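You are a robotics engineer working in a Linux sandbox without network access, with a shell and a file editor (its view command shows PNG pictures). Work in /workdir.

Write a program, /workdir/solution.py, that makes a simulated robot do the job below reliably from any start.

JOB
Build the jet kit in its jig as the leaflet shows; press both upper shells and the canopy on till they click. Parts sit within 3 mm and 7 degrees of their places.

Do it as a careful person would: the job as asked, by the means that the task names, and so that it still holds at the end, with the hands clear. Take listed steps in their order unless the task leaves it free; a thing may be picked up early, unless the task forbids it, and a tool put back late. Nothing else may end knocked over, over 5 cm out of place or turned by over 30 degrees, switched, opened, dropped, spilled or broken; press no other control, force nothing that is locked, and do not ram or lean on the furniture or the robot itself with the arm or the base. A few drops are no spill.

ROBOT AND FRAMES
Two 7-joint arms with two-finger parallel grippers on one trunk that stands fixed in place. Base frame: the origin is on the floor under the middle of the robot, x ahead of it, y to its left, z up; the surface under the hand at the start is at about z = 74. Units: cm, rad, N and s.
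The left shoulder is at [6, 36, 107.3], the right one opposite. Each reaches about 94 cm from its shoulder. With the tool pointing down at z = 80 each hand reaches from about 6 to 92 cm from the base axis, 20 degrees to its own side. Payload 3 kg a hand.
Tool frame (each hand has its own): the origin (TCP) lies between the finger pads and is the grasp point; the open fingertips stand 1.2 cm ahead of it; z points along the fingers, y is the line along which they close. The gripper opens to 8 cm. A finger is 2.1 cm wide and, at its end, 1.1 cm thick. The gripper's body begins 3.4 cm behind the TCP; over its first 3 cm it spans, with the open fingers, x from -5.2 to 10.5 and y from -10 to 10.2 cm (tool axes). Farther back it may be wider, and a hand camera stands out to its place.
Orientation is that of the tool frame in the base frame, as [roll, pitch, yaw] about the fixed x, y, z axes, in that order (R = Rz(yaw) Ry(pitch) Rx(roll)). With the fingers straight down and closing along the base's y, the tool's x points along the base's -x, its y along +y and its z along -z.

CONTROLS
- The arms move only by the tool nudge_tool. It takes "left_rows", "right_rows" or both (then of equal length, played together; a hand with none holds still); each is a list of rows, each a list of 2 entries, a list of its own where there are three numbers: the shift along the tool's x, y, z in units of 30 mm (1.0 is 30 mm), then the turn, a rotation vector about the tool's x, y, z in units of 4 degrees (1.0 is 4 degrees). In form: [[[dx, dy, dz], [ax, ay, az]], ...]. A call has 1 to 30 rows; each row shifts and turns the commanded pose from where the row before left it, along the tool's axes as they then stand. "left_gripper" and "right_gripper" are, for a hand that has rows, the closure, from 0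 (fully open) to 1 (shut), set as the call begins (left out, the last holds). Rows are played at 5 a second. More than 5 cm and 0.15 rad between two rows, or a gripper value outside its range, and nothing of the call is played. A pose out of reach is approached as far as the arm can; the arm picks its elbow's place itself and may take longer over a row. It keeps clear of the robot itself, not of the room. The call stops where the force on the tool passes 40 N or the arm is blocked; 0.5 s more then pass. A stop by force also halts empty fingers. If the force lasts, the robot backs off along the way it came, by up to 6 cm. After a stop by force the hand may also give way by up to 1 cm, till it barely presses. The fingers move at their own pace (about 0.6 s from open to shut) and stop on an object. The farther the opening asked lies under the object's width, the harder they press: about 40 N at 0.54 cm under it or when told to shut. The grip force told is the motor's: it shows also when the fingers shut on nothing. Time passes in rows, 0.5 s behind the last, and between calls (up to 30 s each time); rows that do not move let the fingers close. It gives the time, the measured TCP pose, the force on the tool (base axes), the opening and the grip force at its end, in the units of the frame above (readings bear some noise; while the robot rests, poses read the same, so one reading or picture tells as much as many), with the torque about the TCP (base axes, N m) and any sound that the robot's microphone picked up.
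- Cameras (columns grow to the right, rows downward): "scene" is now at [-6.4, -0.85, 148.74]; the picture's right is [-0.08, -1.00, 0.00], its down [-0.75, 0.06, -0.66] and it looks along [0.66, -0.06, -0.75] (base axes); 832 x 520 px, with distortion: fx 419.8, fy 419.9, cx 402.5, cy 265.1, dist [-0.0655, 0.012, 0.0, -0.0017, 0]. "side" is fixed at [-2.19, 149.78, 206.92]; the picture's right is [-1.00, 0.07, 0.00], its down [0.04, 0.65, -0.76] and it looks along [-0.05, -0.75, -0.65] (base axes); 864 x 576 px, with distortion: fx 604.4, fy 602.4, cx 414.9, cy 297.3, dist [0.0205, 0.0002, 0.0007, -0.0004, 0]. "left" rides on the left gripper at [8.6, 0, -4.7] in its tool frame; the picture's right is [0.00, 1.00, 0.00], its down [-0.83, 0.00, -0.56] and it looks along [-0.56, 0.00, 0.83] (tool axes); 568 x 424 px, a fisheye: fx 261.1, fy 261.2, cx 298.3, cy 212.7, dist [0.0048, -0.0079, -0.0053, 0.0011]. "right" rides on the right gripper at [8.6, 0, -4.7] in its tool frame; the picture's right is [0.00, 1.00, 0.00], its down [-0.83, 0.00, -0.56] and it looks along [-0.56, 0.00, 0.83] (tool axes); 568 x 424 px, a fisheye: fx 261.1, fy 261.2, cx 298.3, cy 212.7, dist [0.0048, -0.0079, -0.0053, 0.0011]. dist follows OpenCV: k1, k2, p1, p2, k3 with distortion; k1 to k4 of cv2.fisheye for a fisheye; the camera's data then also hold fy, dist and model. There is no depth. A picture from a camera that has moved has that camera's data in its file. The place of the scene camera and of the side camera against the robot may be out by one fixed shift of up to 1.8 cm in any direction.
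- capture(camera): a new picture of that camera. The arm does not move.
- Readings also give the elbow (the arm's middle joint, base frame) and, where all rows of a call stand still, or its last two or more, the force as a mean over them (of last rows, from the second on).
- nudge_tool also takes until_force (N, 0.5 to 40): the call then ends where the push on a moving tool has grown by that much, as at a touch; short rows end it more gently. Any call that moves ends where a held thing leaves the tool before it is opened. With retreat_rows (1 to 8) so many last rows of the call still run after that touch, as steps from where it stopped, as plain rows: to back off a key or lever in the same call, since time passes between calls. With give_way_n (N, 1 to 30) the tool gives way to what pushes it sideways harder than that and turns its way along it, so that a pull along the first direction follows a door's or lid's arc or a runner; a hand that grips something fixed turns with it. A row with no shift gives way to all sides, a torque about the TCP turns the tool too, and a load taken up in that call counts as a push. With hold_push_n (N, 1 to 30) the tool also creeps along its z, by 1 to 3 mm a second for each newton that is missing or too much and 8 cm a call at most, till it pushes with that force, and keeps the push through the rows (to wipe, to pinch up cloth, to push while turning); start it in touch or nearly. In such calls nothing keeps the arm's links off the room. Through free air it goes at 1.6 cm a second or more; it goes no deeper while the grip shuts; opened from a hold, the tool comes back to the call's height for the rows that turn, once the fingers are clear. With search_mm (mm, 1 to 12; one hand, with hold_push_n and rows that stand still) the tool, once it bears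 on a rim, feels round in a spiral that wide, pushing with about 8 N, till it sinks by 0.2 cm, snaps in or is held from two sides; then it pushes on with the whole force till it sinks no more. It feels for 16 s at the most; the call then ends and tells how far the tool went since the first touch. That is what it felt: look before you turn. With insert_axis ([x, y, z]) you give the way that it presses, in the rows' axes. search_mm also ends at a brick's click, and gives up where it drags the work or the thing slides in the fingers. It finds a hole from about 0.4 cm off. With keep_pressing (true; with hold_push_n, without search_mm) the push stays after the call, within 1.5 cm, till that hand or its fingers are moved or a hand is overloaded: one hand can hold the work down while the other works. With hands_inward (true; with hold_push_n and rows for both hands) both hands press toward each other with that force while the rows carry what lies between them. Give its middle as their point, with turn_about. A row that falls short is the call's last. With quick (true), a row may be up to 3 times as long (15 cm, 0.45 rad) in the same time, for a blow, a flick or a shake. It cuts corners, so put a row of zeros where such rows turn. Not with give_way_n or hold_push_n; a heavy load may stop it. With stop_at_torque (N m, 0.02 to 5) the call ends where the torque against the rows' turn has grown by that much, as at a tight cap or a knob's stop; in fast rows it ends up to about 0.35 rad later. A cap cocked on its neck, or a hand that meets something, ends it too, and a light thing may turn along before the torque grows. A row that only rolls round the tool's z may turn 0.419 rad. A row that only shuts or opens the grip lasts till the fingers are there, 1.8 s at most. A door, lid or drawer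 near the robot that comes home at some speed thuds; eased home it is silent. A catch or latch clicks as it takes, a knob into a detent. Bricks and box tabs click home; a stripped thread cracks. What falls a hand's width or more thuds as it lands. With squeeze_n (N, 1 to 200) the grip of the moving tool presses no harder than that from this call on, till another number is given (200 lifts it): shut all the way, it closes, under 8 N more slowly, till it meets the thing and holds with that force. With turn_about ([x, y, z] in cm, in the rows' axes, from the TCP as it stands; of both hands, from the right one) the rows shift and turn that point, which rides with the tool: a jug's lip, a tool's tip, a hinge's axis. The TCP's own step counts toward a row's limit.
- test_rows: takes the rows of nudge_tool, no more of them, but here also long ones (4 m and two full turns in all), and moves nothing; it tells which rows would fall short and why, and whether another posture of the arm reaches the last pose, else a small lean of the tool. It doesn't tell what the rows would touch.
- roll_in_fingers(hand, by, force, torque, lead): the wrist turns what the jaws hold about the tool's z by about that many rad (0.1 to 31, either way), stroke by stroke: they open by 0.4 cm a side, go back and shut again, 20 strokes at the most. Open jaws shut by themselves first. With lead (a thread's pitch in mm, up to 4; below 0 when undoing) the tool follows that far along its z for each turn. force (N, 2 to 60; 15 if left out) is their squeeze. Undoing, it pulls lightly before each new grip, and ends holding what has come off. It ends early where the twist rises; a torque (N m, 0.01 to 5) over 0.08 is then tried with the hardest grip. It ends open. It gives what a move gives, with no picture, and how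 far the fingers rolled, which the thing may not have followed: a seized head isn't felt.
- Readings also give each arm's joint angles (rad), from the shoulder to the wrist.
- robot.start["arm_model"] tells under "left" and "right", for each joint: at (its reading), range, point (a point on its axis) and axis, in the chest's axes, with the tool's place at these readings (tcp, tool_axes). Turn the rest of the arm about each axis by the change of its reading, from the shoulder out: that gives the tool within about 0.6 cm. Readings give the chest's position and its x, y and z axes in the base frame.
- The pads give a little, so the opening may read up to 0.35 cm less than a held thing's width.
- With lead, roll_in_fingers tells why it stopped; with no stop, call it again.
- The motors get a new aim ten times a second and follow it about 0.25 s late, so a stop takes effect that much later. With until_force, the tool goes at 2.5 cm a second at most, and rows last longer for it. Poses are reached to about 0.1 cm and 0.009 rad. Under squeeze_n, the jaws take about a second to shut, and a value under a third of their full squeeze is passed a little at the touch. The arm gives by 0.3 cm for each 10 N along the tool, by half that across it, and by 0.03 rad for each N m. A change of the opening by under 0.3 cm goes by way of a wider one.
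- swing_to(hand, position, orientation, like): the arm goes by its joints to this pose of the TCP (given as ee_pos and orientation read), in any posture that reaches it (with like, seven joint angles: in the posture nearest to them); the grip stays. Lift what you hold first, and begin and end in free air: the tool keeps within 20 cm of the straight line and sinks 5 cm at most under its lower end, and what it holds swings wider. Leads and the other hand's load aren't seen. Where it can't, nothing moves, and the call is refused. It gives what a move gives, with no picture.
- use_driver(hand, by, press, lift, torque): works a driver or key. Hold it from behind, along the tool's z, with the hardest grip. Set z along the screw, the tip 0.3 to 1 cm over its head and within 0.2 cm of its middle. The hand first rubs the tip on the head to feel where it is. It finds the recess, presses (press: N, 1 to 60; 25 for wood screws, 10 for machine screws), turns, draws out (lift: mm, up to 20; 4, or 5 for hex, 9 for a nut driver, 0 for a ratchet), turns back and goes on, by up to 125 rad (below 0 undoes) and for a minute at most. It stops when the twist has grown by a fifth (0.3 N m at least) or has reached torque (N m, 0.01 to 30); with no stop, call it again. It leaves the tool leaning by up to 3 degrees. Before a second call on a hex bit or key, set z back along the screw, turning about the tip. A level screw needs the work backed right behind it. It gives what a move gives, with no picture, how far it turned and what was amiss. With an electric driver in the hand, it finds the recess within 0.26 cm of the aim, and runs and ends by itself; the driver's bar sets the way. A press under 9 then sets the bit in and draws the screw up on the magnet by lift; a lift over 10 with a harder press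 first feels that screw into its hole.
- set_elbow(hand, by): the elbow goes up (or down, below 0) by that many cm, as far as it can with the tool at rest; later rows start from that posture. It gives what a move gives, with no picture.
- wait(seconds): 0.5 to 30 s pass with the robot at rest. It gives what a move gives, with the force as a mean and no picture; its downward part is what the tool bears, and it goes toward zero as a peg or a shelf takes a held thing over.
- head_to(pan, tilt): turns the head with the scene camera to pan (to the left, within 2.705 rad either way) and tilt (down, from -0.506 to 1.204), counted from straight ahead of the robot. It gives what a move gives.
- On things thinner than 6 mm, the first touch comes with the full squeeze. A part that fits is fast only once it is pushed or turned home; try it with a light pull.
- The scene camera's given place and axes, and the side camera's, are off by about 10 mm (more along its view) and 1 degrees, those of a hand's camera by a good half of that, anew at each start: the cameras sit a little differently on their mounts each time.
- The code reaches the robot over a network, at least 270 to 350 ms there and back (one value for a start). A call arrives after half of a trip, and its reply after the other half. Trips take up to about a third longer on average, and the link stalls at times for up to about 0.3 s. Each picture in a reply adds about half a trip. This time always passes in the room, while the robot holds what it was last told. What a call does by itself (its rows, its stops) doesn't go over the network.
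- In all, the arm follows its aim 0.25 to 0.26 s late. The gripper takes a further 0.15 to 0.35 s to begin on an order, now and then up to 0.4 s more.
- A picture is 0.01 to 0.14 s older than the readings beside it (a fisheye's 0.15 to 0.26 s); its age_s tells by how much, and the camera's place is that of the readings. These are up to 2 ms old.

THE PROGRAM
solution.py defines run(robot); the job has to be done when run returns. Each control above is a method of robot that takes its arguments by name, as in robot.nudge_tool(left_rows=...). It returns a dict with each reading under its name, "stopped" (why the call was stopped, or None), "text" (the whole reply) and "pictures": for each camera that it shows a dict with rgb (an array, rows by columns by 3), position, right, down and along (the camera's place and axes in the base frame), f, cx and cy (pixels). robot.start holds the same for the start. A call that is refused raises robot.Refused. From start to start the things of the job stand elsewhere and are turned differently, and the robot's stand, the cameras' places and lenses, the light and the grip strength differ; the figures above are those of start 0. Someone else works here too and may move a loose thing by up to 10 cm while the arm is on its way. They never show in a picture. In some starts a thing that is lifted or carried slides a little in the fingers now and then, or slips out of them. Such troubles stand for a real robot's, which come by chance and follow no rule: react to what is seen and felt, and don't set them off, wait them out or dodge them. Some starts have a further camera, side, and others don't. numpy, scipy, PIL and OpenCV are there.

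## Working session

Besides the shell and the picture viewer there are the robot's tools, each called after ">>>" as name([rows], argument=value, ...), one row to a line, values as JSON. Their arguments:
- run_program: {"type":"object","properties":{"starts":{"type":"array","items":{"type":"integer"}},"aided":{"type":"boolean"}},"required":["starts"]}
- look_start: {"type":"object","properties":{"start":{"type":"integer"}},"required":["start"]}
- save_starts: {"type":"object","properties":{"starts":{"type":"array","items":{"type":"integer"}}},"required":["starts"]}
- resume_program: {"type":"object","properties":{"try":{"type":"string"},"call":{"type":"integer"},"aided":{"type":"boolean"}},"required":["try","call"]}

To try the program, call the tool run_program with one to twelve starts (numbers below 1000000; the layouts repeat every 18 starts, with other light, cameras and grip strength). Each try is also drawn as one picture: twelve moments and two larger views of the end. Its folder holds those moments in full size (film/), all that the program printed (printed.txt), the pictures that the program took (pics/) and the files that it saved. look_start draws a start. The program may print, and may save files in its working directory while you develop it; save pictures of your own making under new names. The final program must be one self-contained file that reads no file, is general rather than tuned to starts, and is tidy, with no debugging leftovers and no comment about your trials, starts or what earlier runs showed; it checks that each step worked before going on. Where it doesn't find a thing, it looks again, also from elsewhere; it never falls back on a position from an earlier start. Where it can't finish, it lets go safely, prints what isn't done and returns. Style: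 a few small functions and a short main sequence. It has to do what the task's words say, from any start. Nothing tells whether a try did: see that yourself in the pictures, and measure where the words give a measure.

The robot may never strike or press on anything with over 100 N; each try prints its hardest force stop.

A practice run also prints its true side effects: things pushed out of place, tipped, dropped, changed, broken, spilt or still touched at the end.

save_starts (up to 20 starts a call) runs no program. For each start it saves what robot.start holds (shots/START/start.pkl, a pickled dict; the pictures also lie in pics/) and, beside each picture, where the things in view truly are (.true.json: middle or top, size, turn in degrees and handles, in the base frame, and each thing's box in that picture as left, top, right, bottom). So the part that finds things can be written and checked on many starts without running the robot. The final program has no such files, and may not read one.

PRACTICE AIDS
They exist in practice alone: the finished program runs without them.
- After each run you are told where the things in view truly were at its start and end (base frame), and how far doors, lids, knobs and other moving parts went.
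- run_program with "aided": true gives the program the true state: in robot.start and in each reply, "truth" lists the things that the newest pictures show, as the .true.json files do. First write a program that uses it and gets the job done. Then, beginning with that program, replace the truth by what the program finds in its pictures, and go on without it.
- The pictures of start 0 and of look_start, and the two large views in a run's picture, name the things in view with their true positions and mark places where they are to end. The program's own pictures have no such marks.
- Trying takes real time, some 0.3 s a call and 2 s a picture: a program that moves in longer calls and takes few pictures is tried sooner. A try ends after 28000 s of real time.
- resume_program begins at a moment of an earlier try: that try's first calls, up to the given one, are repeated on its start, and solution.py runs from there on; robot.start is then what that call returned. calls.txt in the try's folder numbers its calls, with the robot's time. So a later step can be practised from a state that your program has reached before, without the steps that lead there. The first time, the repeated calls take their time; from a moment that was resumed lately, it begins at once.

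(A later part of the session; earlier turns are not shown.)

```bash
cd /workdir; cat src/f_find.py src/g_kit.py
```

```text
# ---------------------------------------------------------------- finding parts

CELL = .25
LEVELS = np.arange(-1, 4.6, .5)


@cache
def rests(kind):
    """The ways a part can lie on a level surface, upright first."""
    shape = SHAPES[kind]
    hull, found = ConvexHull(shape.corners), [pose((0, 0, -shape.corners[:, 2].min()))]
    for face in hull.equations[np.argsort(-hull.equations[:, 3])]:
        axes = Rotation.align_vectors([-UP], [face[:3]])[0].as_matrix()
        points, centre = shape.corners @ axes.T, axes @ shape.centre
        feet = points[points[:, 2] < points[:, 2].min() + .08]
        margin = -(ConvexHull(feet[:, :2], qhull_options="QJ").equations @ np.r_[centre[:2], 1]).max()
        alike = [rest[2, :3] @ same[:3, :3] @ axes[2] > .97 for rest in found for same in symmetries(kind)]
        if margin > .2 * (centre[2] - feet[0, 2]) and not any(alike) and (kind not in ROUND or abs(axes[2, 0]) > .9):
            found.append(pose((0, 0, -points[:, 2].min()), axes))
    return found


def leanings(kind):
    """The ways an upright part can lean on the edge of the mat."""
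    shape, found = SHAPES[kind], []
    for axis, lever in zip(np.eye(3), np.ptp(shape.corners, axis=0)[1::-1] / 2):
        step = min(20, np.degrees(1.3 / lever))
        found += [rests(kind)[0] @ pose(shape.centre, turn(*axis * angle * side)) @ pose(-shape.centre)
                  for angle in np.arange(step, 28, step) for side in (-1, 1)]
    return found


def spread_out(items, count):
    return items[np.linspace(0, len(items) - 1, min(count, len(items))).astype(int)]


@cache
def templates(kind):
    return [(template(SHAPES[kind], rest), rest_is_level) for poses, rest_is_level in ((rests(kind), True), (leanings(kind), False))
            for rest in poses]


def template(shape, rest):
    """What shows of a resting part from above: skin and its paints, edges and their ways, and the ground around."""
    eye, middle = moved(inv(rest), (0, 0, 40)), moved(rest, shape.centre) * (1, 1, 0)
    skin = np.flatnonzero(~hidden(shape.skin, eye, shape.triangles) & (np.abs(shape.normals @ rest[2, :3]) > .3))
    edges = np.flatnonzero(~hidden(shape.edges, eye, shape.triangles) & (np.abs(shape.along @ rest[2, :3]) < .7)
                           & (shape.outline(eye) | shape.sharp))
    skin, edges, span = spread_out(skin, 50), spread_out(edges, 60), np.arange(-12, 12, .2)
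    around = lattice(span, span, [0]).reshape(-1, 3)
    distance = KDTree((moved(rest, shape.cloud) - middle) * (1, 1, 0)).query(around, distance_upper_bound=1)[0]
    along = shape.along[edges] @ rest[:3, :3].T
    return (moved(rest, shape.skin[skin]) - middle, shape.paints[skin], moved(rest, shape.edges[edges]) - middle,
            np.degrees(np.arctan2(along[:, 1], along[:, 0])), around[spread_out(np.flatnonzero(np.abs(distance - .7) < .1), 30)],
            shifted(rest, -middle))


class Sweep:
    """What a set of pictures shows on levels over a patch of the bench: paints, ways of edges and bare ground."""

    def __init__(self, pictures, mat, corners, margin=11):
        corners = np.clip(corners, *TABLE_CORNERS)
        self.xs, self.ys = (np.arange(low - margin, high + margin, CELL) for low, high in corners.T)
        self.pictures, self.mat, self.spots = pictures, mat, lattice(self.xs, self.ys, [0])[:, :, 0]
        total = np.zeros((len(LEVELS), len(self.xs), len(self.ys), len(PAINTS) + 3), np.float32)
        for picture in pictures:
            self.add(total, picture)
        total /= total[..., -1:] + .01
        *paints, cosine, sine, _ = np.moveaxis(total, -1, 0)
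        ways = [np.float16(np.cos(angle) * cosine + np.sin(angle) * sine) for angle in np.arange(8) * np.pi / 4]
        self.volume = np.stack([np.maximum(*paints[:2]), *paints[1:], *ways], out=np.empty((len(PAINTS) + 8, *sine.shape), np.float16))
        self.edginess = cv2.blur(np.hypot(cosine, sine)[2:7].mean(0), (7, 7)) * within(corners, self.spots)

    def add(self, total, picture):
        eye = moved(inv(self.mat), picture.eye)
        near = tuple(slice(*np.searchsorted(axis, (at - 1.2 * eye[2], at + 1.2 * eye[2])))
                     for axis, at in zip((self.xs, self.ys), eye))
        spots, smooth = self.spots[near], cv2.GaussianBlur(picture.plain, (0, 0), 1).astype(np.float32)
        if min(spots.shape[:2]) < 3:
            return
        weight = np.float32(1 + (norm(spots[..., :2] - eye[:2], axis=-1) / eye[2]) ** 2) ** -4
        odds = odds_table()[picture.tones(self.mat)]
        for level, z in zip(total, LEVELS):
            pixels = picture.project(moved(self.mat, spots + z * UP))
            view = picture.sample(smooth, pixels)
            across, along = np.gradient(view, axis=(0, 1)) / (view.mean(2, keepdims=True) + 25)
            edge = np.dstack([dot(along, along) - dot(across, across), -2 * dot(across, along)])
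            edge /= np.hypot(edge[..., :1], edge[..., 1:]) + .08 ** 2
            layers = np.dstack([picture.sample(odds, pixels) / np.float32(255), edge, np.ones_like(weight)])
            level[near] += layers * (weight * picture.shows(pixels))[..., None]

    def index(self, channels, points):
        levels = np.clip(2 * (points[:, 2] - LEVELS[0]), 0, len(LEVELS) - 1)
        return np.c_[channels, levels, points[:, :2] / CELL].round().astype(int) @ self.volume.strides // self.volume.itemsize

    def likely_spots(self, shape, taken):
        """Spots where the middle of a shape may be."""
        paints = self.volume[np.bincount(shape.paints).argmax(), 1:7].mean(0, np.float32)
        promise = cv2.dilate(cv2.blur(paints, (5, 5)) + .2, np.ones((7, 7))) * np.minimum(self.edginess, .2)
        spots, promise = self.spots[promise > 0], promise[promise > 0]
        promise[KDTree(taken * (1, 1, 0)).query(spots, distance_upper_bound=1)[0] < .8] = 0
        return spots[np.argsort(-promise)[:min(7000, np.count_nonzero(promise))]]

    def matches(self, pattern, spots, base, yaws):
        """The best spots for a template on a level, at each yaw, with their scores."""
        skin, paints, edges, ways, around, rest = pattern
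        points, flat = np.vstack([skin, around, edges]) + base * UP, self.volume.ravel()
        weights = np.float32(np.concatenate([np.full(len(p), w / len(p)) for p, w in ((skin, 1.5), (around, .8), (edges, 2))]))
        starts = self.index(0 * spots[:, 0], spots - self.spots[0, 0] + LEVELS[0] * UP)[:, None]
        for yaw in yaws if len(spots) else ():
            channels = np.r_[paints, 0 * around[:, 0], len(PAINTS) + ((ways + yaw) / 22.5).round() % 8]
            offsets = self.index(channels, points @ turn(z=yaw).T)
            some = np.argsort(-flat[starts + offsets[::5]] @ weights[::5])[:300]
            scores = flat[starts[some] + offsets] @ weights
            for _ in range(3):
                best = scores.argmax()
                yield scores[best], pose(spots[some[best]] + base * UP, turn(z=yaw)) @ rest
                scores[norm(spots[some] - spots[some[best]], axis=1) < 2.5] = -9

    def proposals(self, kind, taken):
        """For the few best sites away from taken points, the best upright and other poses (in the mat's frame) of a part."""
        shape, found, sites = SHAPES[kind], [], []
        spots, yaws = self.likely_spots(shape, taken), np.arange(0, 360, 360 / (int(14 * shape.radius) + 6))
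        on_mat, on_table = within(MAT_CORNERS, spots, -.5), ~within(MAT_CORNERS, spots, .5)
        at_edge = within(MAT_CORNERS, spots, -shape.radius) & ~within(MAT_CORNERS, spots, 1)
        for count, (pattern, level) in enumerate(templates(kind)):
            for allowed, base in ((on_mat, 0), (on_table, -MAT_THICKNESS)) if level else ((at_edge, -MAT_THICKNESS / 2),):
                found += [(score, count == 0, where) for score, where in self.matches(pattern, spots[allowed], base, yaws)]
        for _, upright, where in sorted(found, key=lambda entry: -entry[0]):
            centre = moved(where, shape.centre)
            site = next((site for site in sites if norm((site[0] - centre)[:2]) < 2.5), None)
            if site is None and len(sites) < 5:
                sites.append(site := (centre, [], []))
            like = site and site[1 + upright]
            if site and len(like) < 4 and all(apart(kind, where, other) > .2 * shape.radius + .5 for other in like):
                like.append(where)
        return [poses for _, *poses in sites]


def apart(kind, first, second):
    """How far the corners of a part lie apart, at most, between two poses."""
    corners = spread_out(SHAPES[kind].corners, 16)
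    return min(norm(moved(first @ same, corners) - moved(second, corners), axis=1).max() for same in symmetries(kind))


def likeness(shape, where, pictures, mat, others=NOTHING):
    """How well the colours in the pictures agree with the paints of a shape."""
    chosen, agreed, total = spread_out(np.arange(len(shape.skin)), 400), 0, 1e-6
    for picture in pictures:
        seen = chosen[shape.in_sight(shape.skin[chosen], where, picture, others)]
        if len(seen):
            points = moved(where, shape.skin[seen])
            facing = np.abs(dot(unit(points - picture.eye), shape.normals[seen] @ where[:3, :3].T))
            columns, rows = picture.project(points).round().astype(int).T
            odds = odds_table()[picture.tones(mat)[rows, columns], shape.paints[seen]]
            agreed, total = agreed + facing @ odds / 255, total + facing.sum()
    return agreed / total


@dataclass
class Match:
    where: np.ndarray
    quality: float


def nearest(pictures, point, count=4):
    showing = [picture for picture in pictures if picture.shows(picture.project(point[None]))[0]]
    return sorted(showing, key=lambda picture: norm(picture.eye - point))[:count]


def matched(kind, guess, pictures, mat, spread=(.5, .5, .4, 8, 8, 8), others=NOTHING):
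    shape = SHAPES[kind]
    pictures = nearest(pictures, moved(guess, shape.centre))
    where, support = refine(shape, guess, pictures, spread, others=others)
    upright = where[2, 2] > .8 or kind in ROUND
    return Match(where, support * likeness(shape, where, pictures, mat, others) * (1 if upright else .85))


def best_of(matches):
    return max(matches, key=lambda match: match.quality, default=Match(np.eye(4), 0))


def exposure(shape, where, pictures, others):
    """The share of a shape's outside that other things leave in sight."""
    points = spread_out(shape.skin, 150)
    free, seen = (sum(shape.in_sight(points, where, picture, triangles).sum() for picture in pictures)
                  for triangles in (NOTHING, others))
    return seen / max(free, 1)


def search(kind, sweep, taken, hiders):
    """The best match for a part in the pictures of a sweep; hiders gives the triangles of other things near a point."""
    def tried(guess):
        centre = moved(sweep.mat @ guess, SHAPES[kind].centre)
        pictures, others = nearest(sweep.pictures, centre), hiders(centre)
        match = matched(kind, sweep.mat @ guess, pictures, sweep.mat, others=others)
        return Match(match.where, match.quality * min(1, exposure(SHAPES[kind], match.where, pictures, others) / .7) ** 2)
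    sites = [(best_of(tried(poses[0]) for poses in site if poses), site) for site in sweep.proposals(kind, taken)]
    return best_of(match for first, site in sorted(sites, key=lambda entry: -entry[0].quality)[:2]
                   for match in [first, *(tried(guess) for poses in site for guess in poses[1:])])


# ---------------------------------------------------------------- the kit

@dataclass(frozen=True)
class Step:
    """A part's place in the frame of the part that takes it, how far it goes in, and which way."""
    kind: str
    at: tuple
    depth: float
    host: str = "hull"
    way: tuple = (0, 0, -1)
    clicks: bool = False


LEAFLET = [
    Step("tub", (-4.01, 0, 2.62), .35), Step("ballast", (-8.59, 0, 2.62), .36),
    Step("seat", (-1.28, 0, .37), 1.4, "tub"), Step("seat", (1.52, 0, .37), 1.4, "tub"),
    Step("intake", (-1.91, 3.09, 2.62), .27), Step("intake", (-1.91, -3.09, 2.62), .27),
    Step("engine", (11, 1.7, 3.62), .68), Step("engine", (11, -1.7, 3.62), .68),
    Step("tailplane", (16.65, 0, 2.62), .3), Step("spar", (5.39, 0, 2.62), .45),
    Step("front shell", (-4.88, 0, 2.6), 2.4, clicks=True), Step("rear shell", (.42, 0, 2.6), 2.6, clicks=True),
    Step("fin", (15.27, 2.62, 2.75), .86, "rear shell"), Step("fin", (15.27, -2.62, 2.75), .86, "rear shell"),
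    Step("canopy", (.87, 0, 2.36), 1.1, "front shell", clicks=True),
    Step("nozzle", (19, 1.7, 3.87), 1.5, way=(-1, 0, 0)), Step("nozzle", (19, -1.7, 3.87), 1.5, way=(-1, 0, 0)),
    Step("nose cone", (-10.41, 0, 3.4), 1.6, way=(1, 0, 0)),
    Step("starboard wing", (-.24, 4.3, .96), 3.9, "spar", (0, -1, 0)),
    Step("port wing", (-.24, -4.3, .96), 3.9, "spar", (0, 1, 0))]
INSIDE, OUTSIDE = LEAFLET[:10], LEAFLET[10:]

# Where the rests on the mat hold a part, if it lies in one.
CRADLES = {"engine": [(11.17, -11, 1), (20.97, -11, 1)], "nozzle": [(27.84, -12.47, 1.1), (33.64, -12.47, 1.1)],
           "fin": [(41.35, -8.15, 0), (41.35, -12.95, 0)], "nose cone": [(-15.5, -13.03, 1.72)],
           "starboard wing": [(39.75, .5, 1.74)], "port wing": [(29.78, 13, 1.74)]}


@dataclass(frozen=True)
class Pinch:
    """Two opposite faces of a part: their middle, their turn from facing y, and their length and height."""
    middle: tuple
    facing: tuple
    size: tuple
    cost: float = 0
    least_bite: float = .45

    def axes(self, lean):
        return turn(*self.facing) @ turn(y=lean) @ FINGERS_DOWN


SIDES, ENDS, FLATS = (0, 0, 0), (0, 0, 90), (90, 0, 0)
PINCHES = {
    "tub": [Pinch((0, 0, .8), SIDES, (5, 1.5)), Pinch((0, 0, .9), ENDS, (2.5, 1.3), 1.5)],
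    "ballast": [Pinch((0, 0, .75), SIDES, (1.5, 1.5)), Pinch((0, 0, .75), ENDS, (1.7, 1.5))],
    "seat": [Pinch((.38, 0, 1.9), SIDES, (.6, 1.25), least_bite=.7), Pinch((0, 0, .65), SIDES, (1.3, 1.3), .5),
             Pinch((.34, 0, 2.15), ENDS, (.9, 1.4), 1, .7), Pinch((0, 0, .65), ENDS, (1.3, 1.3), .5)],
    "intake": [Pinch((0, 0, 1.2), SIDES, (3.4, 2.1)), Pinch((0, 0, 2), ENDS, (1.45, .65), 1.5, .8),
               Pinch((0, 0, 1.14), FLATS, (3.4, 1.45), .5)],
    "engine": [Pinch((0, 0, 0), ENDS, (1.1, 1.1), least_bite=.7), Pinch((.6, 0, 0), SIDES, (3, .6), 1.5, .6)],
    "tailplane": [Pinch((0, 0, 1.4), ENDS, (2.3, .85)), Pinch((0, 0, 1.4), SIDES, (2.3, .85), .2)],
    "spar": [Pinch((0, 0, 1.5), ENDS, (2.8, 1.7)), Pinch((0, 0, 1.8), SIDES, (2.8, 1.1), .2)],
    "front shell": [Pinch((-1, 0, 1.25), SIDES, (4.5, 1.9), least_bite=.8)],
    "rear shell": [Pinch((6.8, 0, 3.4), SIDES, (4.5, .9), least_bite=.8)],
    "fin": [Pinch((1, 0, 3.4), SIDES, (2.2, 2.2), least_bite=1)],
    "canopy": [Pinch((.3, 0, .7), SIDES, (3, 1.1), least_bite=.7), Pinch((.5, 0, 1.3), SIDES, (3, .7), 1.5),
               Pinch((0, 0, .35), ENDS, (2.4, .7), 1)],
    "nozzle": [Pinch((1.2, 0, 0), SIDES, (.1, .1), least_bite=.42), Pinch((1.3, 0, 0), ENDS, (1.1, 1.1), least_bite=1)],
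    "nose cone": [Pinch((-1, 0, 0), (roll, 0, 0), (1.8, .6), least_bite=.85) for roll in (0, -15, 15)],
    **{kind: [Pinch((1.7, side * 4.2, 0), (0, 0, 90 - side * sweep), (3, .6), cost, .75) for sweep, cost in ((19, 0), (12, .3))]
       for kind, side in (("starboard wing", 1), ("port wing", -1))}}
PRESS_POINTS = {"front shell": (-3.8, 0, 2.49), "rear shell": (6.8, 0, 3.85), "canopy": (.3, 0, 1.82)}
SQUEEZE = 35
FINGERTIP, PAD_HALF_WIDTH, PAD_BACK = 1.25, 1.05, -.6
LEAST_PLAY = .7
SPAR_SOCKET, SPAR_SOCKET_WIDTH = (5.39, 0, DECK + .1 + FINGERTIP), 3.23
HULL_NOSE, HULL_NOSE_WIDTH = (-9.6, 0, 3.9), 3.55


def hand_boxes(closed, opened):
    return np.concatenate([finger_boxes(closed, opened), PALM + [[-.3], [.3]]])


def distance_to(boxes, points, most):
    """How near any of the points comes to any of the boxes, up to a limit."""
    points = points[((points > boxes[:, 0].min(0) - most) & (points < boxes[:, 1].max(0) + most)).all(1)]
    outside = np.maximum(np.maximum(boxes[:, :1] - points, points - boxes[:, 1:]), 0)
    return np.sqrt(dot(outside, outside).min(initial=most ** 2))


@dataclass(frozen=True, eq=False)
class Grip:
    """A pose of the tool in a part's frame."""
    tool: np.ndarray
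    width: float
    cost: float


def pad_places(pinch, axes):
    """Places of the TCP (along the tool's axes) at which the pads cover enough of a pinch's faces, with their costs."""
    face = lattice(np.linspace(-.5, .5, 11), [0], np.linspace(-.5, .5, 9)).reshape(-1, 3) * (pinch.size[0], 0, pinch.size[1])
    face, middle = (face @ turn(*pinch.facing).T + pinch.middle) @ axes, np.array(pinch.middle) @ axes
    reach = min(np.ptp(face[:, 0]) / 2 // .5 * .5, 1.5)
    for bite, aside in itertools.product(pinch.least_bite + np.array([0, .25, .55, .95]), np.arange(-reach, reach + .1, .5)):
        tcp = np.array([middle[0] + aside, middle[1], face[:, 2].min() + bite - FINGERTIP])
        covered = face[under_pads(face - tcp)]
        share = len(covered) / len(face) * np.prod(pinch.size) / min(2, np.prod(pinch.size))
        if share > .3:
            yield tcp, pinch.cost + .6 / min(share, 1.2) + .5 * norm(covered.mean(0) - middle)


def under_pads(points, margin=0.0):
    return (np.abs(points[:, 0]) < PAD_HALF_WIDTH + margin) & (points[:, 2] > PAD_BACK) & (points[:, 2] < FINGERTIP + margin)


@cache
def grips(kind, pinch, lean):
    """The ways to take a pinch with a leaning tool in which only the pads touch the part; a list for each camera side."""
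    points, axes = np.vstack([SHAPES[kind].skin, SHAPES[kind].edges]), pinch.axes(lean)
    points = points[norm(points - pinch.middle, axis=1) < 12]
    across = (points - pinch.middle) @ turn(*pinch.facing)
    widest = np.ptp(across[(np.abs(across[:, ::2]) < np.array(pinch.size) / 2 + .1).all(1), 1]) + .2
    found = {0: [], 180: []}
    for tcp, cost in sorted(pad_places(pinch, axes), key=lambda entry: entry[1]):
        local = points @ axes - tcp
        ends = np.sort(local[under_pads(local, .1), 1])[[0, -1]]
        width, off = np.ptp(ends), (0, ends.mean(), 0)
        boxes = hand_boxes(width + LEAST_PLAY, width + LEAST_PLAY)
        for flip in found if width < min(widest, FULL_OPENING - LEAST_PLAY) else ():
            if distance_to(boxes, (local - off) @ turn(z=flip), .3) > .25:
                found[flip].append(Grip(pose(axes @ (tcp + off), axes @ turn(z=flip)), width, cost))
    return [family for family in found.values() if family]
```

```bash
cd /workdir; cat src/h_bench.py src/j_plan.py
```

```text
# ---------------------------------------------------------------- the bench, and moving about over it

def rim(corners, z):
    ring = corners[[[0, 0], [1, 0], [1, 1], [0, 1], [0, 0]], (0, 1)]
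    points = np.vstack([np.linspace(a, b, int(norm(b - a) / .4)) for a, b in zip(ring, ring[1:])])
    return np.c_[points, np.full(len(points), z)]


MAT_RIM = rim(MAT_CORNERS, 0)
SURROUNDINGS = np.vstack([rim(TABLE_CORNERS, -MAT_THICKNESS),
                          [(x, 20 + .66 * z, z - MAT_THICKNESS) for x in range(-18, 30) for z in range(26)]])
WALL = 71.5
TALLEST_LOOSE = 3.5
MAT_PULL = 10.0


@dataclass(eq=False)
class Thing:
    """A part, where it is (None if that isn't known), and the step that it fulfils once it is fitted."""
    kind: str
    where: np.ndarray = None
    step: Step = None

    @property
    def shape(self):
        return SHAPES[self.kind]

    @property
    def centre(self):
        return moved(self.where, self.shape.centre)

    @property
    def cloud(self):
        return moved(self.where, self.shape.cloud)


class Bench:
    """The arms, the frames of the mat and the table, and all things on them."""

    def __init__(self, robot):
        self.robot, self.sounds = robot, []
        self.arms = [Arm(robot, side, self.sounds) for side in ("left", "right")]
        self.mat = self.table = pose((62, 0, 75), turn(z=-90))
        self.fixtures, self.hull = Thing("fixtures"), Thing("hull")
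        self.parts = [Thing(step.kind) for step in LEAFLET]
        self.pulled, self.doubt = False, None

    def known(self, *without):
        return [thing for thing in [self.fixtures, self.hull, *self.parts] if thing.where is not None and thing not in without]

    def loose(self, *without):
        return [thing for thing in self.known(self.fixtures, self.hull, *without) if not thing.step]

    def host(self, step):
        return next(thing for thing in [self.hull, *self.parts] if thing.kind == step.host)

    def place(self, step):
        host = self.host(step)
        frame = host.where if host is self.hull or host.step else self.place(next(s for s in LEAFLET if s.kind == host.kind))
        return frame @ pose(step.at)

    def rides_on_mat(self, thing):
        points = moved(inv(self.mat), thing.cloud)
        return points[:, 2].min() > -.2 and within(MAT_CORNERS, points.mean(0))

    def on_jet(self, where, shape):
        x, y, z = moved(inv(self.hull.where) @ where, shape.centre)
        return bool(z > DECK and -16 < x < 24 and abs(y) < 14)

    def shift_mat(self, mat):
        for thing in [thing for thing in self.known() if self.rides_on_mat(thing)]:
            thing.where = mat @ inv(self.mat) @ thing.where
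        self.mat = mat

    def carry_jet(self, hull):
        for thing in [thing for thing in self.parts if thing.step] + [self.hull]:
            thing.where = hull @ inv(self.hull.where) @ thing.where

    def ground(self, points):
        """The height of what lies under points: the mat, the table or the floor."""
        table = np.where(within(TABLE_CORNERS, moved(inv(self.table), points)), self.table[2, 3] - MAT_THICKNESS, 0)
        return np.where(within(MAT_CORNERS, moved(inv(self.mat), points)), self.mat[2, 3], table)

    def obstacles(self, *without):
        return np.vstack([moved(self.mat, MAT_RIM), moved(self.table, SURROUNDINGS), *(t.cloud for t in self.known(*without))])

    def in_the_way(self, point, *without):
        """The triangles of the things that may hide what is near a point."""
        triangles = np.concatenate([NOTHING, *(moved(thing.where, thing.shape.triangles) for thing in self.known(*without))])
        sizes = norm(np.ptp(triangles, axis=1), axis=1)
        return triangles[(norm(triangles.mean(1) - point, axis=1) < 9 + sizes / 2) & (sizes > .5)]

    def room(self, tool, boxes, cloud, most):
        """The clearance of boxes that ride on the tool, up to a limit."""
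        corners, wrist = moved(tool, box_corners(boxes)), moved(inv(self.table) @ tool, (0, 0, -21))
        free = min((corners[..., 2] - self.ground(corners)).min(),
                   WALL - max(moved(inv(self.table), corners)[..., 0].max(), wrist[0] + 12))
        return min(free, distance_to(boxes, moved(inv(tool), cloud), most)) if free > 0 else 0

    def route(self, arm, target, boxes, cloud):
        """Poses that lead up, round in the arm's natural way, and down to a target, no higher than is safe."""
        (goal,), _ = arm.postures([target])
        arc = arm.chain(np.linspace(arm.joints, goal, 60))[0]
        shares = np.linspace(0, 1, 60)[:, None]
        errors = (1 - shares) * difference(arc[0], arm.aim) + shares * difference(arc[-1], target)
        arc = np.array([frame @ twist(error) for frame, error in zip(arc, errors)])
        arc[:, 2, 3] = np.linspace(arm.aim[2, 3], target[2, 3], 60)
        for height in np.arange(arc[:, 2, 3].min(), self.mat[2, 3] + 45, 1.5):
            arc[:, 2, 3] = np.maximum(arc[:, 2, 3], height)
            lowest = (arc[:, 2, :3] @ box_corners(boxes).reshape(-1, 3).T + arc[:, 2, 3:]).min()
            if lowest > self.mat[2, 3] + TALLEST_LOOSE and all(self.room(tool, boxes, cloud, 2) > 1.5 for tool in arc[::2]):
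                break
        return list(arc)

    def travel(self, arm, target, **options):
        """Take a hand, and the thing that it holds, through free air to a pose."""
        for other in self.arms:
            if other is not arm:
                self.park(other)
        boxes = hand_boxes(0, max(arm.gap, options.get("opening", 0)))
        if arm.load:
            held = moved(arm.held, arm.load.shape.corners)
            boxes = np.concatenate([boxes, [(held.min(0), held.max(0))]])
        arc = self.route(arm, target, boxes, self.obstacles(arm.load))
        if arm.follow(paced([arm.aim, arc[0]]) + paced(arc) + paced([arc[-1], target]), **options):
            return
        if not arm.stopped:
            arm.glide(self.aloft(arm.aim))
        if arm.stopped or not (arm.swing(self.aloft(target)) and arm.glide(target)):
            arm.mishaps.append(target)
            raise Trouble(f"the {arm.side} hand did not get through")

    def aloft(self, tool):
        return shifted(tool, UP * max(0, self.mat[2, 3] + 22 - tool[2, 3]))

    def park(self, arm):
        if norm((arm.aim - arm.parking)[:3, 3]) < 1:
            return
        arc = self.route(arm, arm.parking, hand_boxes(0, arm.gap), self.obstacles())
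        arm.follow(paced([arm.aim, arc[0]]) + paced(arc[:30]))
        if not arm.swing(arm.parking) and not (arm.glide(shifted(arm.aim, 10 * UP)) and arm.swing(arm.parking)):
            raise Trouble(f"the {arm.side} arm cannot get out of the way")

    def easiest(self, tools, opening):
        """Of some tool poses, the one that an arm takes with the least strain and with room for its hand, and that arm."""
        cloud = self.obstacles()
        tools = [tool for tool in tools if self.room(tool, hand_boxes(opening, opening), cloud, .3) > .04]
        strains = np.array([arm.postures(tools)[1] + (arm.aim is arm.parking) / 2 for arm in self.arms if tools])
        if not np.isfinite(strains).any():
            raise Trouble("no hand gets to where it is needed")
        arm, tool = np.unravel_index(strains.argmin(), strains.shape)
        return self.arms[arm], tools[tool]

    def viewpoint(self, arm, eye, point, spin=None):
        """A free tool pose with the camera at the eye and the point in plain view, or None; spin is a wish for its yaw."""
        turns = np.array(list(itertools.product(range(0, 360, 15), (0, 18, 34))))
        tools = np.array([pose(axes=turn(z=yaw) @ turn(y=pitch) @ FINGERS_DOWN) for yaw, pitch in turns])
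        tools[:, :3, 3] = eye - tools[:, :3, :3] @ arm.mount[:3, 3]
        rays = unit((inv(tools @ arm.mount) @ np.r_[point, 1])[:, :3])
        off = np.hypot(np.degrees(np.arcsin(rays[:, 0])) / 45, (np.degrees(np.arctan2(rays[:, 1], rays[:, 2])) + 17) / 20)
        joints, strain = arm.postures(tools)
        detour = np.abs(joints - arm.joints).sum(1) if spin is None else np.abs((turns[:, 0] - spin + 180) % 360 - 180) / 30
        costs, cloud = np.where(off < 1, strain + off ** 2 + detour, np.inf), self.obstacles()
        return next((tools[i] for i in costs.argsort() if costs[i] < np.inf
                     and self.room(tools[i], hand_boxes(0, FULL_OPENING), cloud, 3) > 2), None)

    def view(self, arm, eye, point, spin=None):
        """A list with the picture of a point from an eye, empty if the camera cannot get there."""
        tool = self.viewpoint(arm, eye, point, spin)
        if tool is None:
            return []
        try:
            self.travel(arm, tool, opening=FULL_OPENING)
        except Trouble:
            return []
        return [arm.picture()]

    def handiest(self, point):
        """The arm that is best placed to work at a point."""
        def awkwardness(arm):
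            reach = norm((point - arm.shoulder)[:2])
            return max(reach - 65, 0) + 3 * max(38 - reach, 0) + 8 * (arm.aim[2, 3] > arm.parking[2, 3] - 1) + reach / 100
        return min(self.arms, key=awkwardness)

    def views_of(self, point, height, count=3, arm=None):
        """Pictures of a point from several sides."""
        arm, pictures = arm or self.handiest(point), []
        inward = unit((arm.shoulder - point) * (1, 1, 0))
        for yaw, aside, above in ((115, .6, 1), (0, .6, 1), (-115, .6, 1), (0, 0, 1.1), (70, .8, 1), (-70, .8, 1), (180, .6, 1),
                                  (0, 1, 1.1), (0, .5, 1.5), (60, .7, 1.5), (-60, .7, 1.5)):
            if len(pictures) < count:
                pictures += self.view(arm, point + height * (turn(z=yaw) @ inward * aside + above * UP), point)
        return pictures


def paced(path):
    """Poses along a path, a row apart, that end with a pause; none if the path leads nowhere."""
    steps = np.array([difference(a, b) for a, b in zip(path, path[1:])])
    rows = np.r_[0, np.cumsum(np.maximum(norm(steps[:, :3], axis=1) / 4, norm(steps[:, 3:], axis=1) / .13) + 1e-9)]
    places = np.interp(np.linspace(0, rows[-1], int(rows[-1]) + 2)[1:], rows, np.arange(len(path)) * (1 - 1e-9))
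    return [path[int(at)] @ twist(steps[int(at)] * (at % 1)) for at in places] + [path[-1]] if rows[-1] > 1e-4 else []


# ---------------------------------------------------------------- choosing grips and places

@dataclass
class Plan:
    """An arm and a grip that take a part from a start to a goal, and the shift from there to where its last stroke begins."""
    arm: Arm
    grip: Grip
    start: np.ndarray
    goal: np.ndarray
    stroke: np.ndarray
    cost: float = 0

    def stations(self):
        taken, left = self.start @ self.grip.tool, self.goal @ self.grip.tool
        return [taken, left, shifted(left, self.stroke), shifted(taken, 5 * UP), shifted(left, self.stroke + 3 * UP)]


def families(kind, start, goal):
    """The grips, in lists of like ones, with which the tool points down both at a start and at a goal."""
    for same, pinch, lean in itertools.product(symmetries(kind), PINCHES[kind], range(0, 360, 6)):
        downward = -np.array([(start @ same)[2, :3], goal[2, :3]]) @ pinch.axes(lean)[:, 2]
        if downward.min() > .45:
            for family in grips(kind, pinch, lean):
                yield start @ same, family, 4 * (1 - downward).sum()


def tightness(bench, plan, clouds):
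    """A cost for the lack of room round the hand at both ends of a plan; infinite where it does not fit."""
    (taken, left, begun, *_), width, cost = plan.stations(), plan.grip.width, 0
    for tool, cloud, play, least in ((left, clouds[1], 0, .08), (taken, clouds[0], LEAST_PLAY, .12), (begun, clouds[1], 0, .1),
                                     (left, clouds[1], LEAST_PLAY, 0)):
        room = bench.room(tool, hand_boxes(width, width + play), cloud, .6)
        if room < least:
            return np.inf
        cost += .2 / (room + .05) - .2 / .65
    return cost


def grazed(bench, thing):
    """The nozzles stand just a finger's thickness apart, so a finger that holds one may graze the other."""
    return [other for other in bench.parts if other.step and other.kind == thing.kind == "nozzle"]


def best_plan(bench, thing, start, goal, stroke=UP):
    """The easiest way to take a thing from one pose to another in one grip, or None."""
    choices, plans = list(families(thing.kind, start, goal)), []
    for arm in bench.arms if choices else ():
        stations = [Plan(arm, family[0], begin, goal, stroke).stations() for begin, family, _ in choices]
        strains = arm.postures(np.reshape(stations, (-1, 4, 4)))[1].reshape(len(choices), -1).max(1)
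        plans += [Plan(arm, grip, begin, goal, stroke, strain + leaning + grip.cost)
                  for strain, (begin, family, leaning) in zip(strains, choices) if strain < np.inf for grip in family]
    cloud, best, least = bench.obstacles(thing, *grazed(bench, thing)), None, np.inf
    offsets = [cloud - moved(end, PINCHES[thing.kind][0].middle) for end in (start, goal)]
    clouds = [cloud[(norm(offset, axis=1) < 20) & (offset[:, 2] > -2.5 - norm(offset, axis=1) / 3)] for offset in offsets]
    for plan in sorted(plans, key=lambda plan: plan.cost):
        if plan.cost < least:
            plan.cost += tightness(bench, plan, clouds)
        if plan.cost < least and np.isfinite(plan.arm.postures(plan.stations())[1]).all():
            best, least = plan, plan.cost
    return best


def fitting_plan(bench, thing, start, step):
    goal = bench.place(step)
    return best_plan(bench, thing, start, goal, -goal[:3, :3] @ step.way * (step.depth + 1))


def open_places(bench, thing, start, rest):
    """Poses on the mat where a part can lie in a rest, clear of other things and of the jet to be; the handiest first."""
    taken = np.vstack([other.cloud for other in bench.known(thing)]
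                      + [moved(bench.place(step), SHAPES[step.kind].cloud) for step in LEAFLET if "wing" not in step.kind])
    origin, size = MAT_CORNERS[0] - 12, (np.ptp(MAT_CORNERS, axis=0) + 24) / CELL
    free = within(MAT_CORNERS, origin + CELL * lattice(*map(np.arange, size)), -3).astype(np.uint8)
    free[tuple(np.clip((moved(inv(bench.mat), taken)[:, :2] - origin) / CELL, 0, size - 1).astype(int).T)] = 0
    room, now, found = cv2.distanceTransform(free, cv2.DIST_L2, 3) * CELL, inv(bench.mat) @ start, []
    spots = lattice(*(np.arange(low + 2, high - 1.9) for low, high in MAT_CORNERS.T), [0]).reshape(-1, 3)
    handy = moved(inv(bench.mat), (55, 0, 75))
    rest = shifted(rest, -moved(rest, thing.shape.centre) * (1, 1, 0))
    corners = moved(rest, thing.shape.corners)
    heading = Rotation.from_matrix(now[:3, :3] @ rest[:3, :3].T).as_quat()
    for yaw in range(-180, 180, 30):
        axes = turn(z=yaw + np.degrees(2 * np.arctan2(heading[2], heading[3])))
        outline = spread_out(moved(rest, thing.shape.edges), 80) @ axes.T
        least = room[tuple((((spots[:, None] + outline)[..., :2] - origin) / CELL).astype(int).T)].min(0)
        least *= within(MAT_CORNERS, spots[:, None] + corners[corners[:, 2] < .2] @ axes.T, .6).all(1)
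        costs = (2 / np.clip(least, .1, 4) + abs(yaw) / 150 + norm(spots - handy, axis=1) / 20
                 + norm(spots - moved(now, thing.shape.centre), axis=1) / 25)
        for _ in range(4):
            best = np.where(least > .8, costs, np.inf).argmin()
            if least[best] > .8:
                found.append((costs[best], bench.mat @ pose(spots[best], axes) @ rest))
            least[norm(spots - spots[best], axis=1) < 8] = 0
    return [where for _, where in sorted(found, key=lambda entry: entry[0])]


def interim_plan(bench, thing, start, step, moves=3):
    """The first of a few moves that leave a part on the mat so that it can be fitted from there, or None."""
    if not best_plan(bench, thing, start, start) or not fitting_plan(bench, thing, bench.place(step), step):
        return None
    upright, *others = rests(thing.kind)
    tries = [(upright, tilt) for tilt in ((0, 8, 16) if start[2, 2] < .7 else (0,)) if start[2, 2] > -.5]
    if start[2, 2] < .7 and moves > 1:
        tries += [(rest, 12) for rest in others if rest[2, 2] > start[2, 2] + .5]
        tries += [(max(others, key=lambda rest: rest[2, :3] @ start[2, :3]), 0)]
    for rest, tilt in tries:
        found = []
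        for goal in open_places(bench, thing, start, rest)[:24]:
            plan = len(found) < (4 if rest is upright else 1) and best_plan(bench, thing, start, tipped_back(thing, start, goal, tilt))
            sequel = plan and (fitting_plan(bench, thing, goal, step) if rest is upright else
                               interim_plan(bench, thing, goal, step, moves - 1))
            if sequel:
                plan.cost += sequel.cost + norm(goal[:3, 3] - start[:3, 3]) / 20
                found.append(plan)
        if found:
            return min(found, key=lambda plan: plan.cost)
    return None


def tipped_back(thing, start, goal, angle):
    """A resting pose tipped a little toward the way that the thing lies now, so that the hand has less far to turn."""
    axis = unit(np.cross(goal[:3, :3] @ start[2, :3], UP))
    tipped = pose(goal[:3, 3], Rotation.from_rotvec(np.radians(angle) * axis).as_matrix() @ goal[:3, :3])
    return shifted(tipped, UP * (moved(goal, thing.shape.corners)[:, 2].min() - moved(tipped, thing.shape.corners)[:, 2].min()))
```

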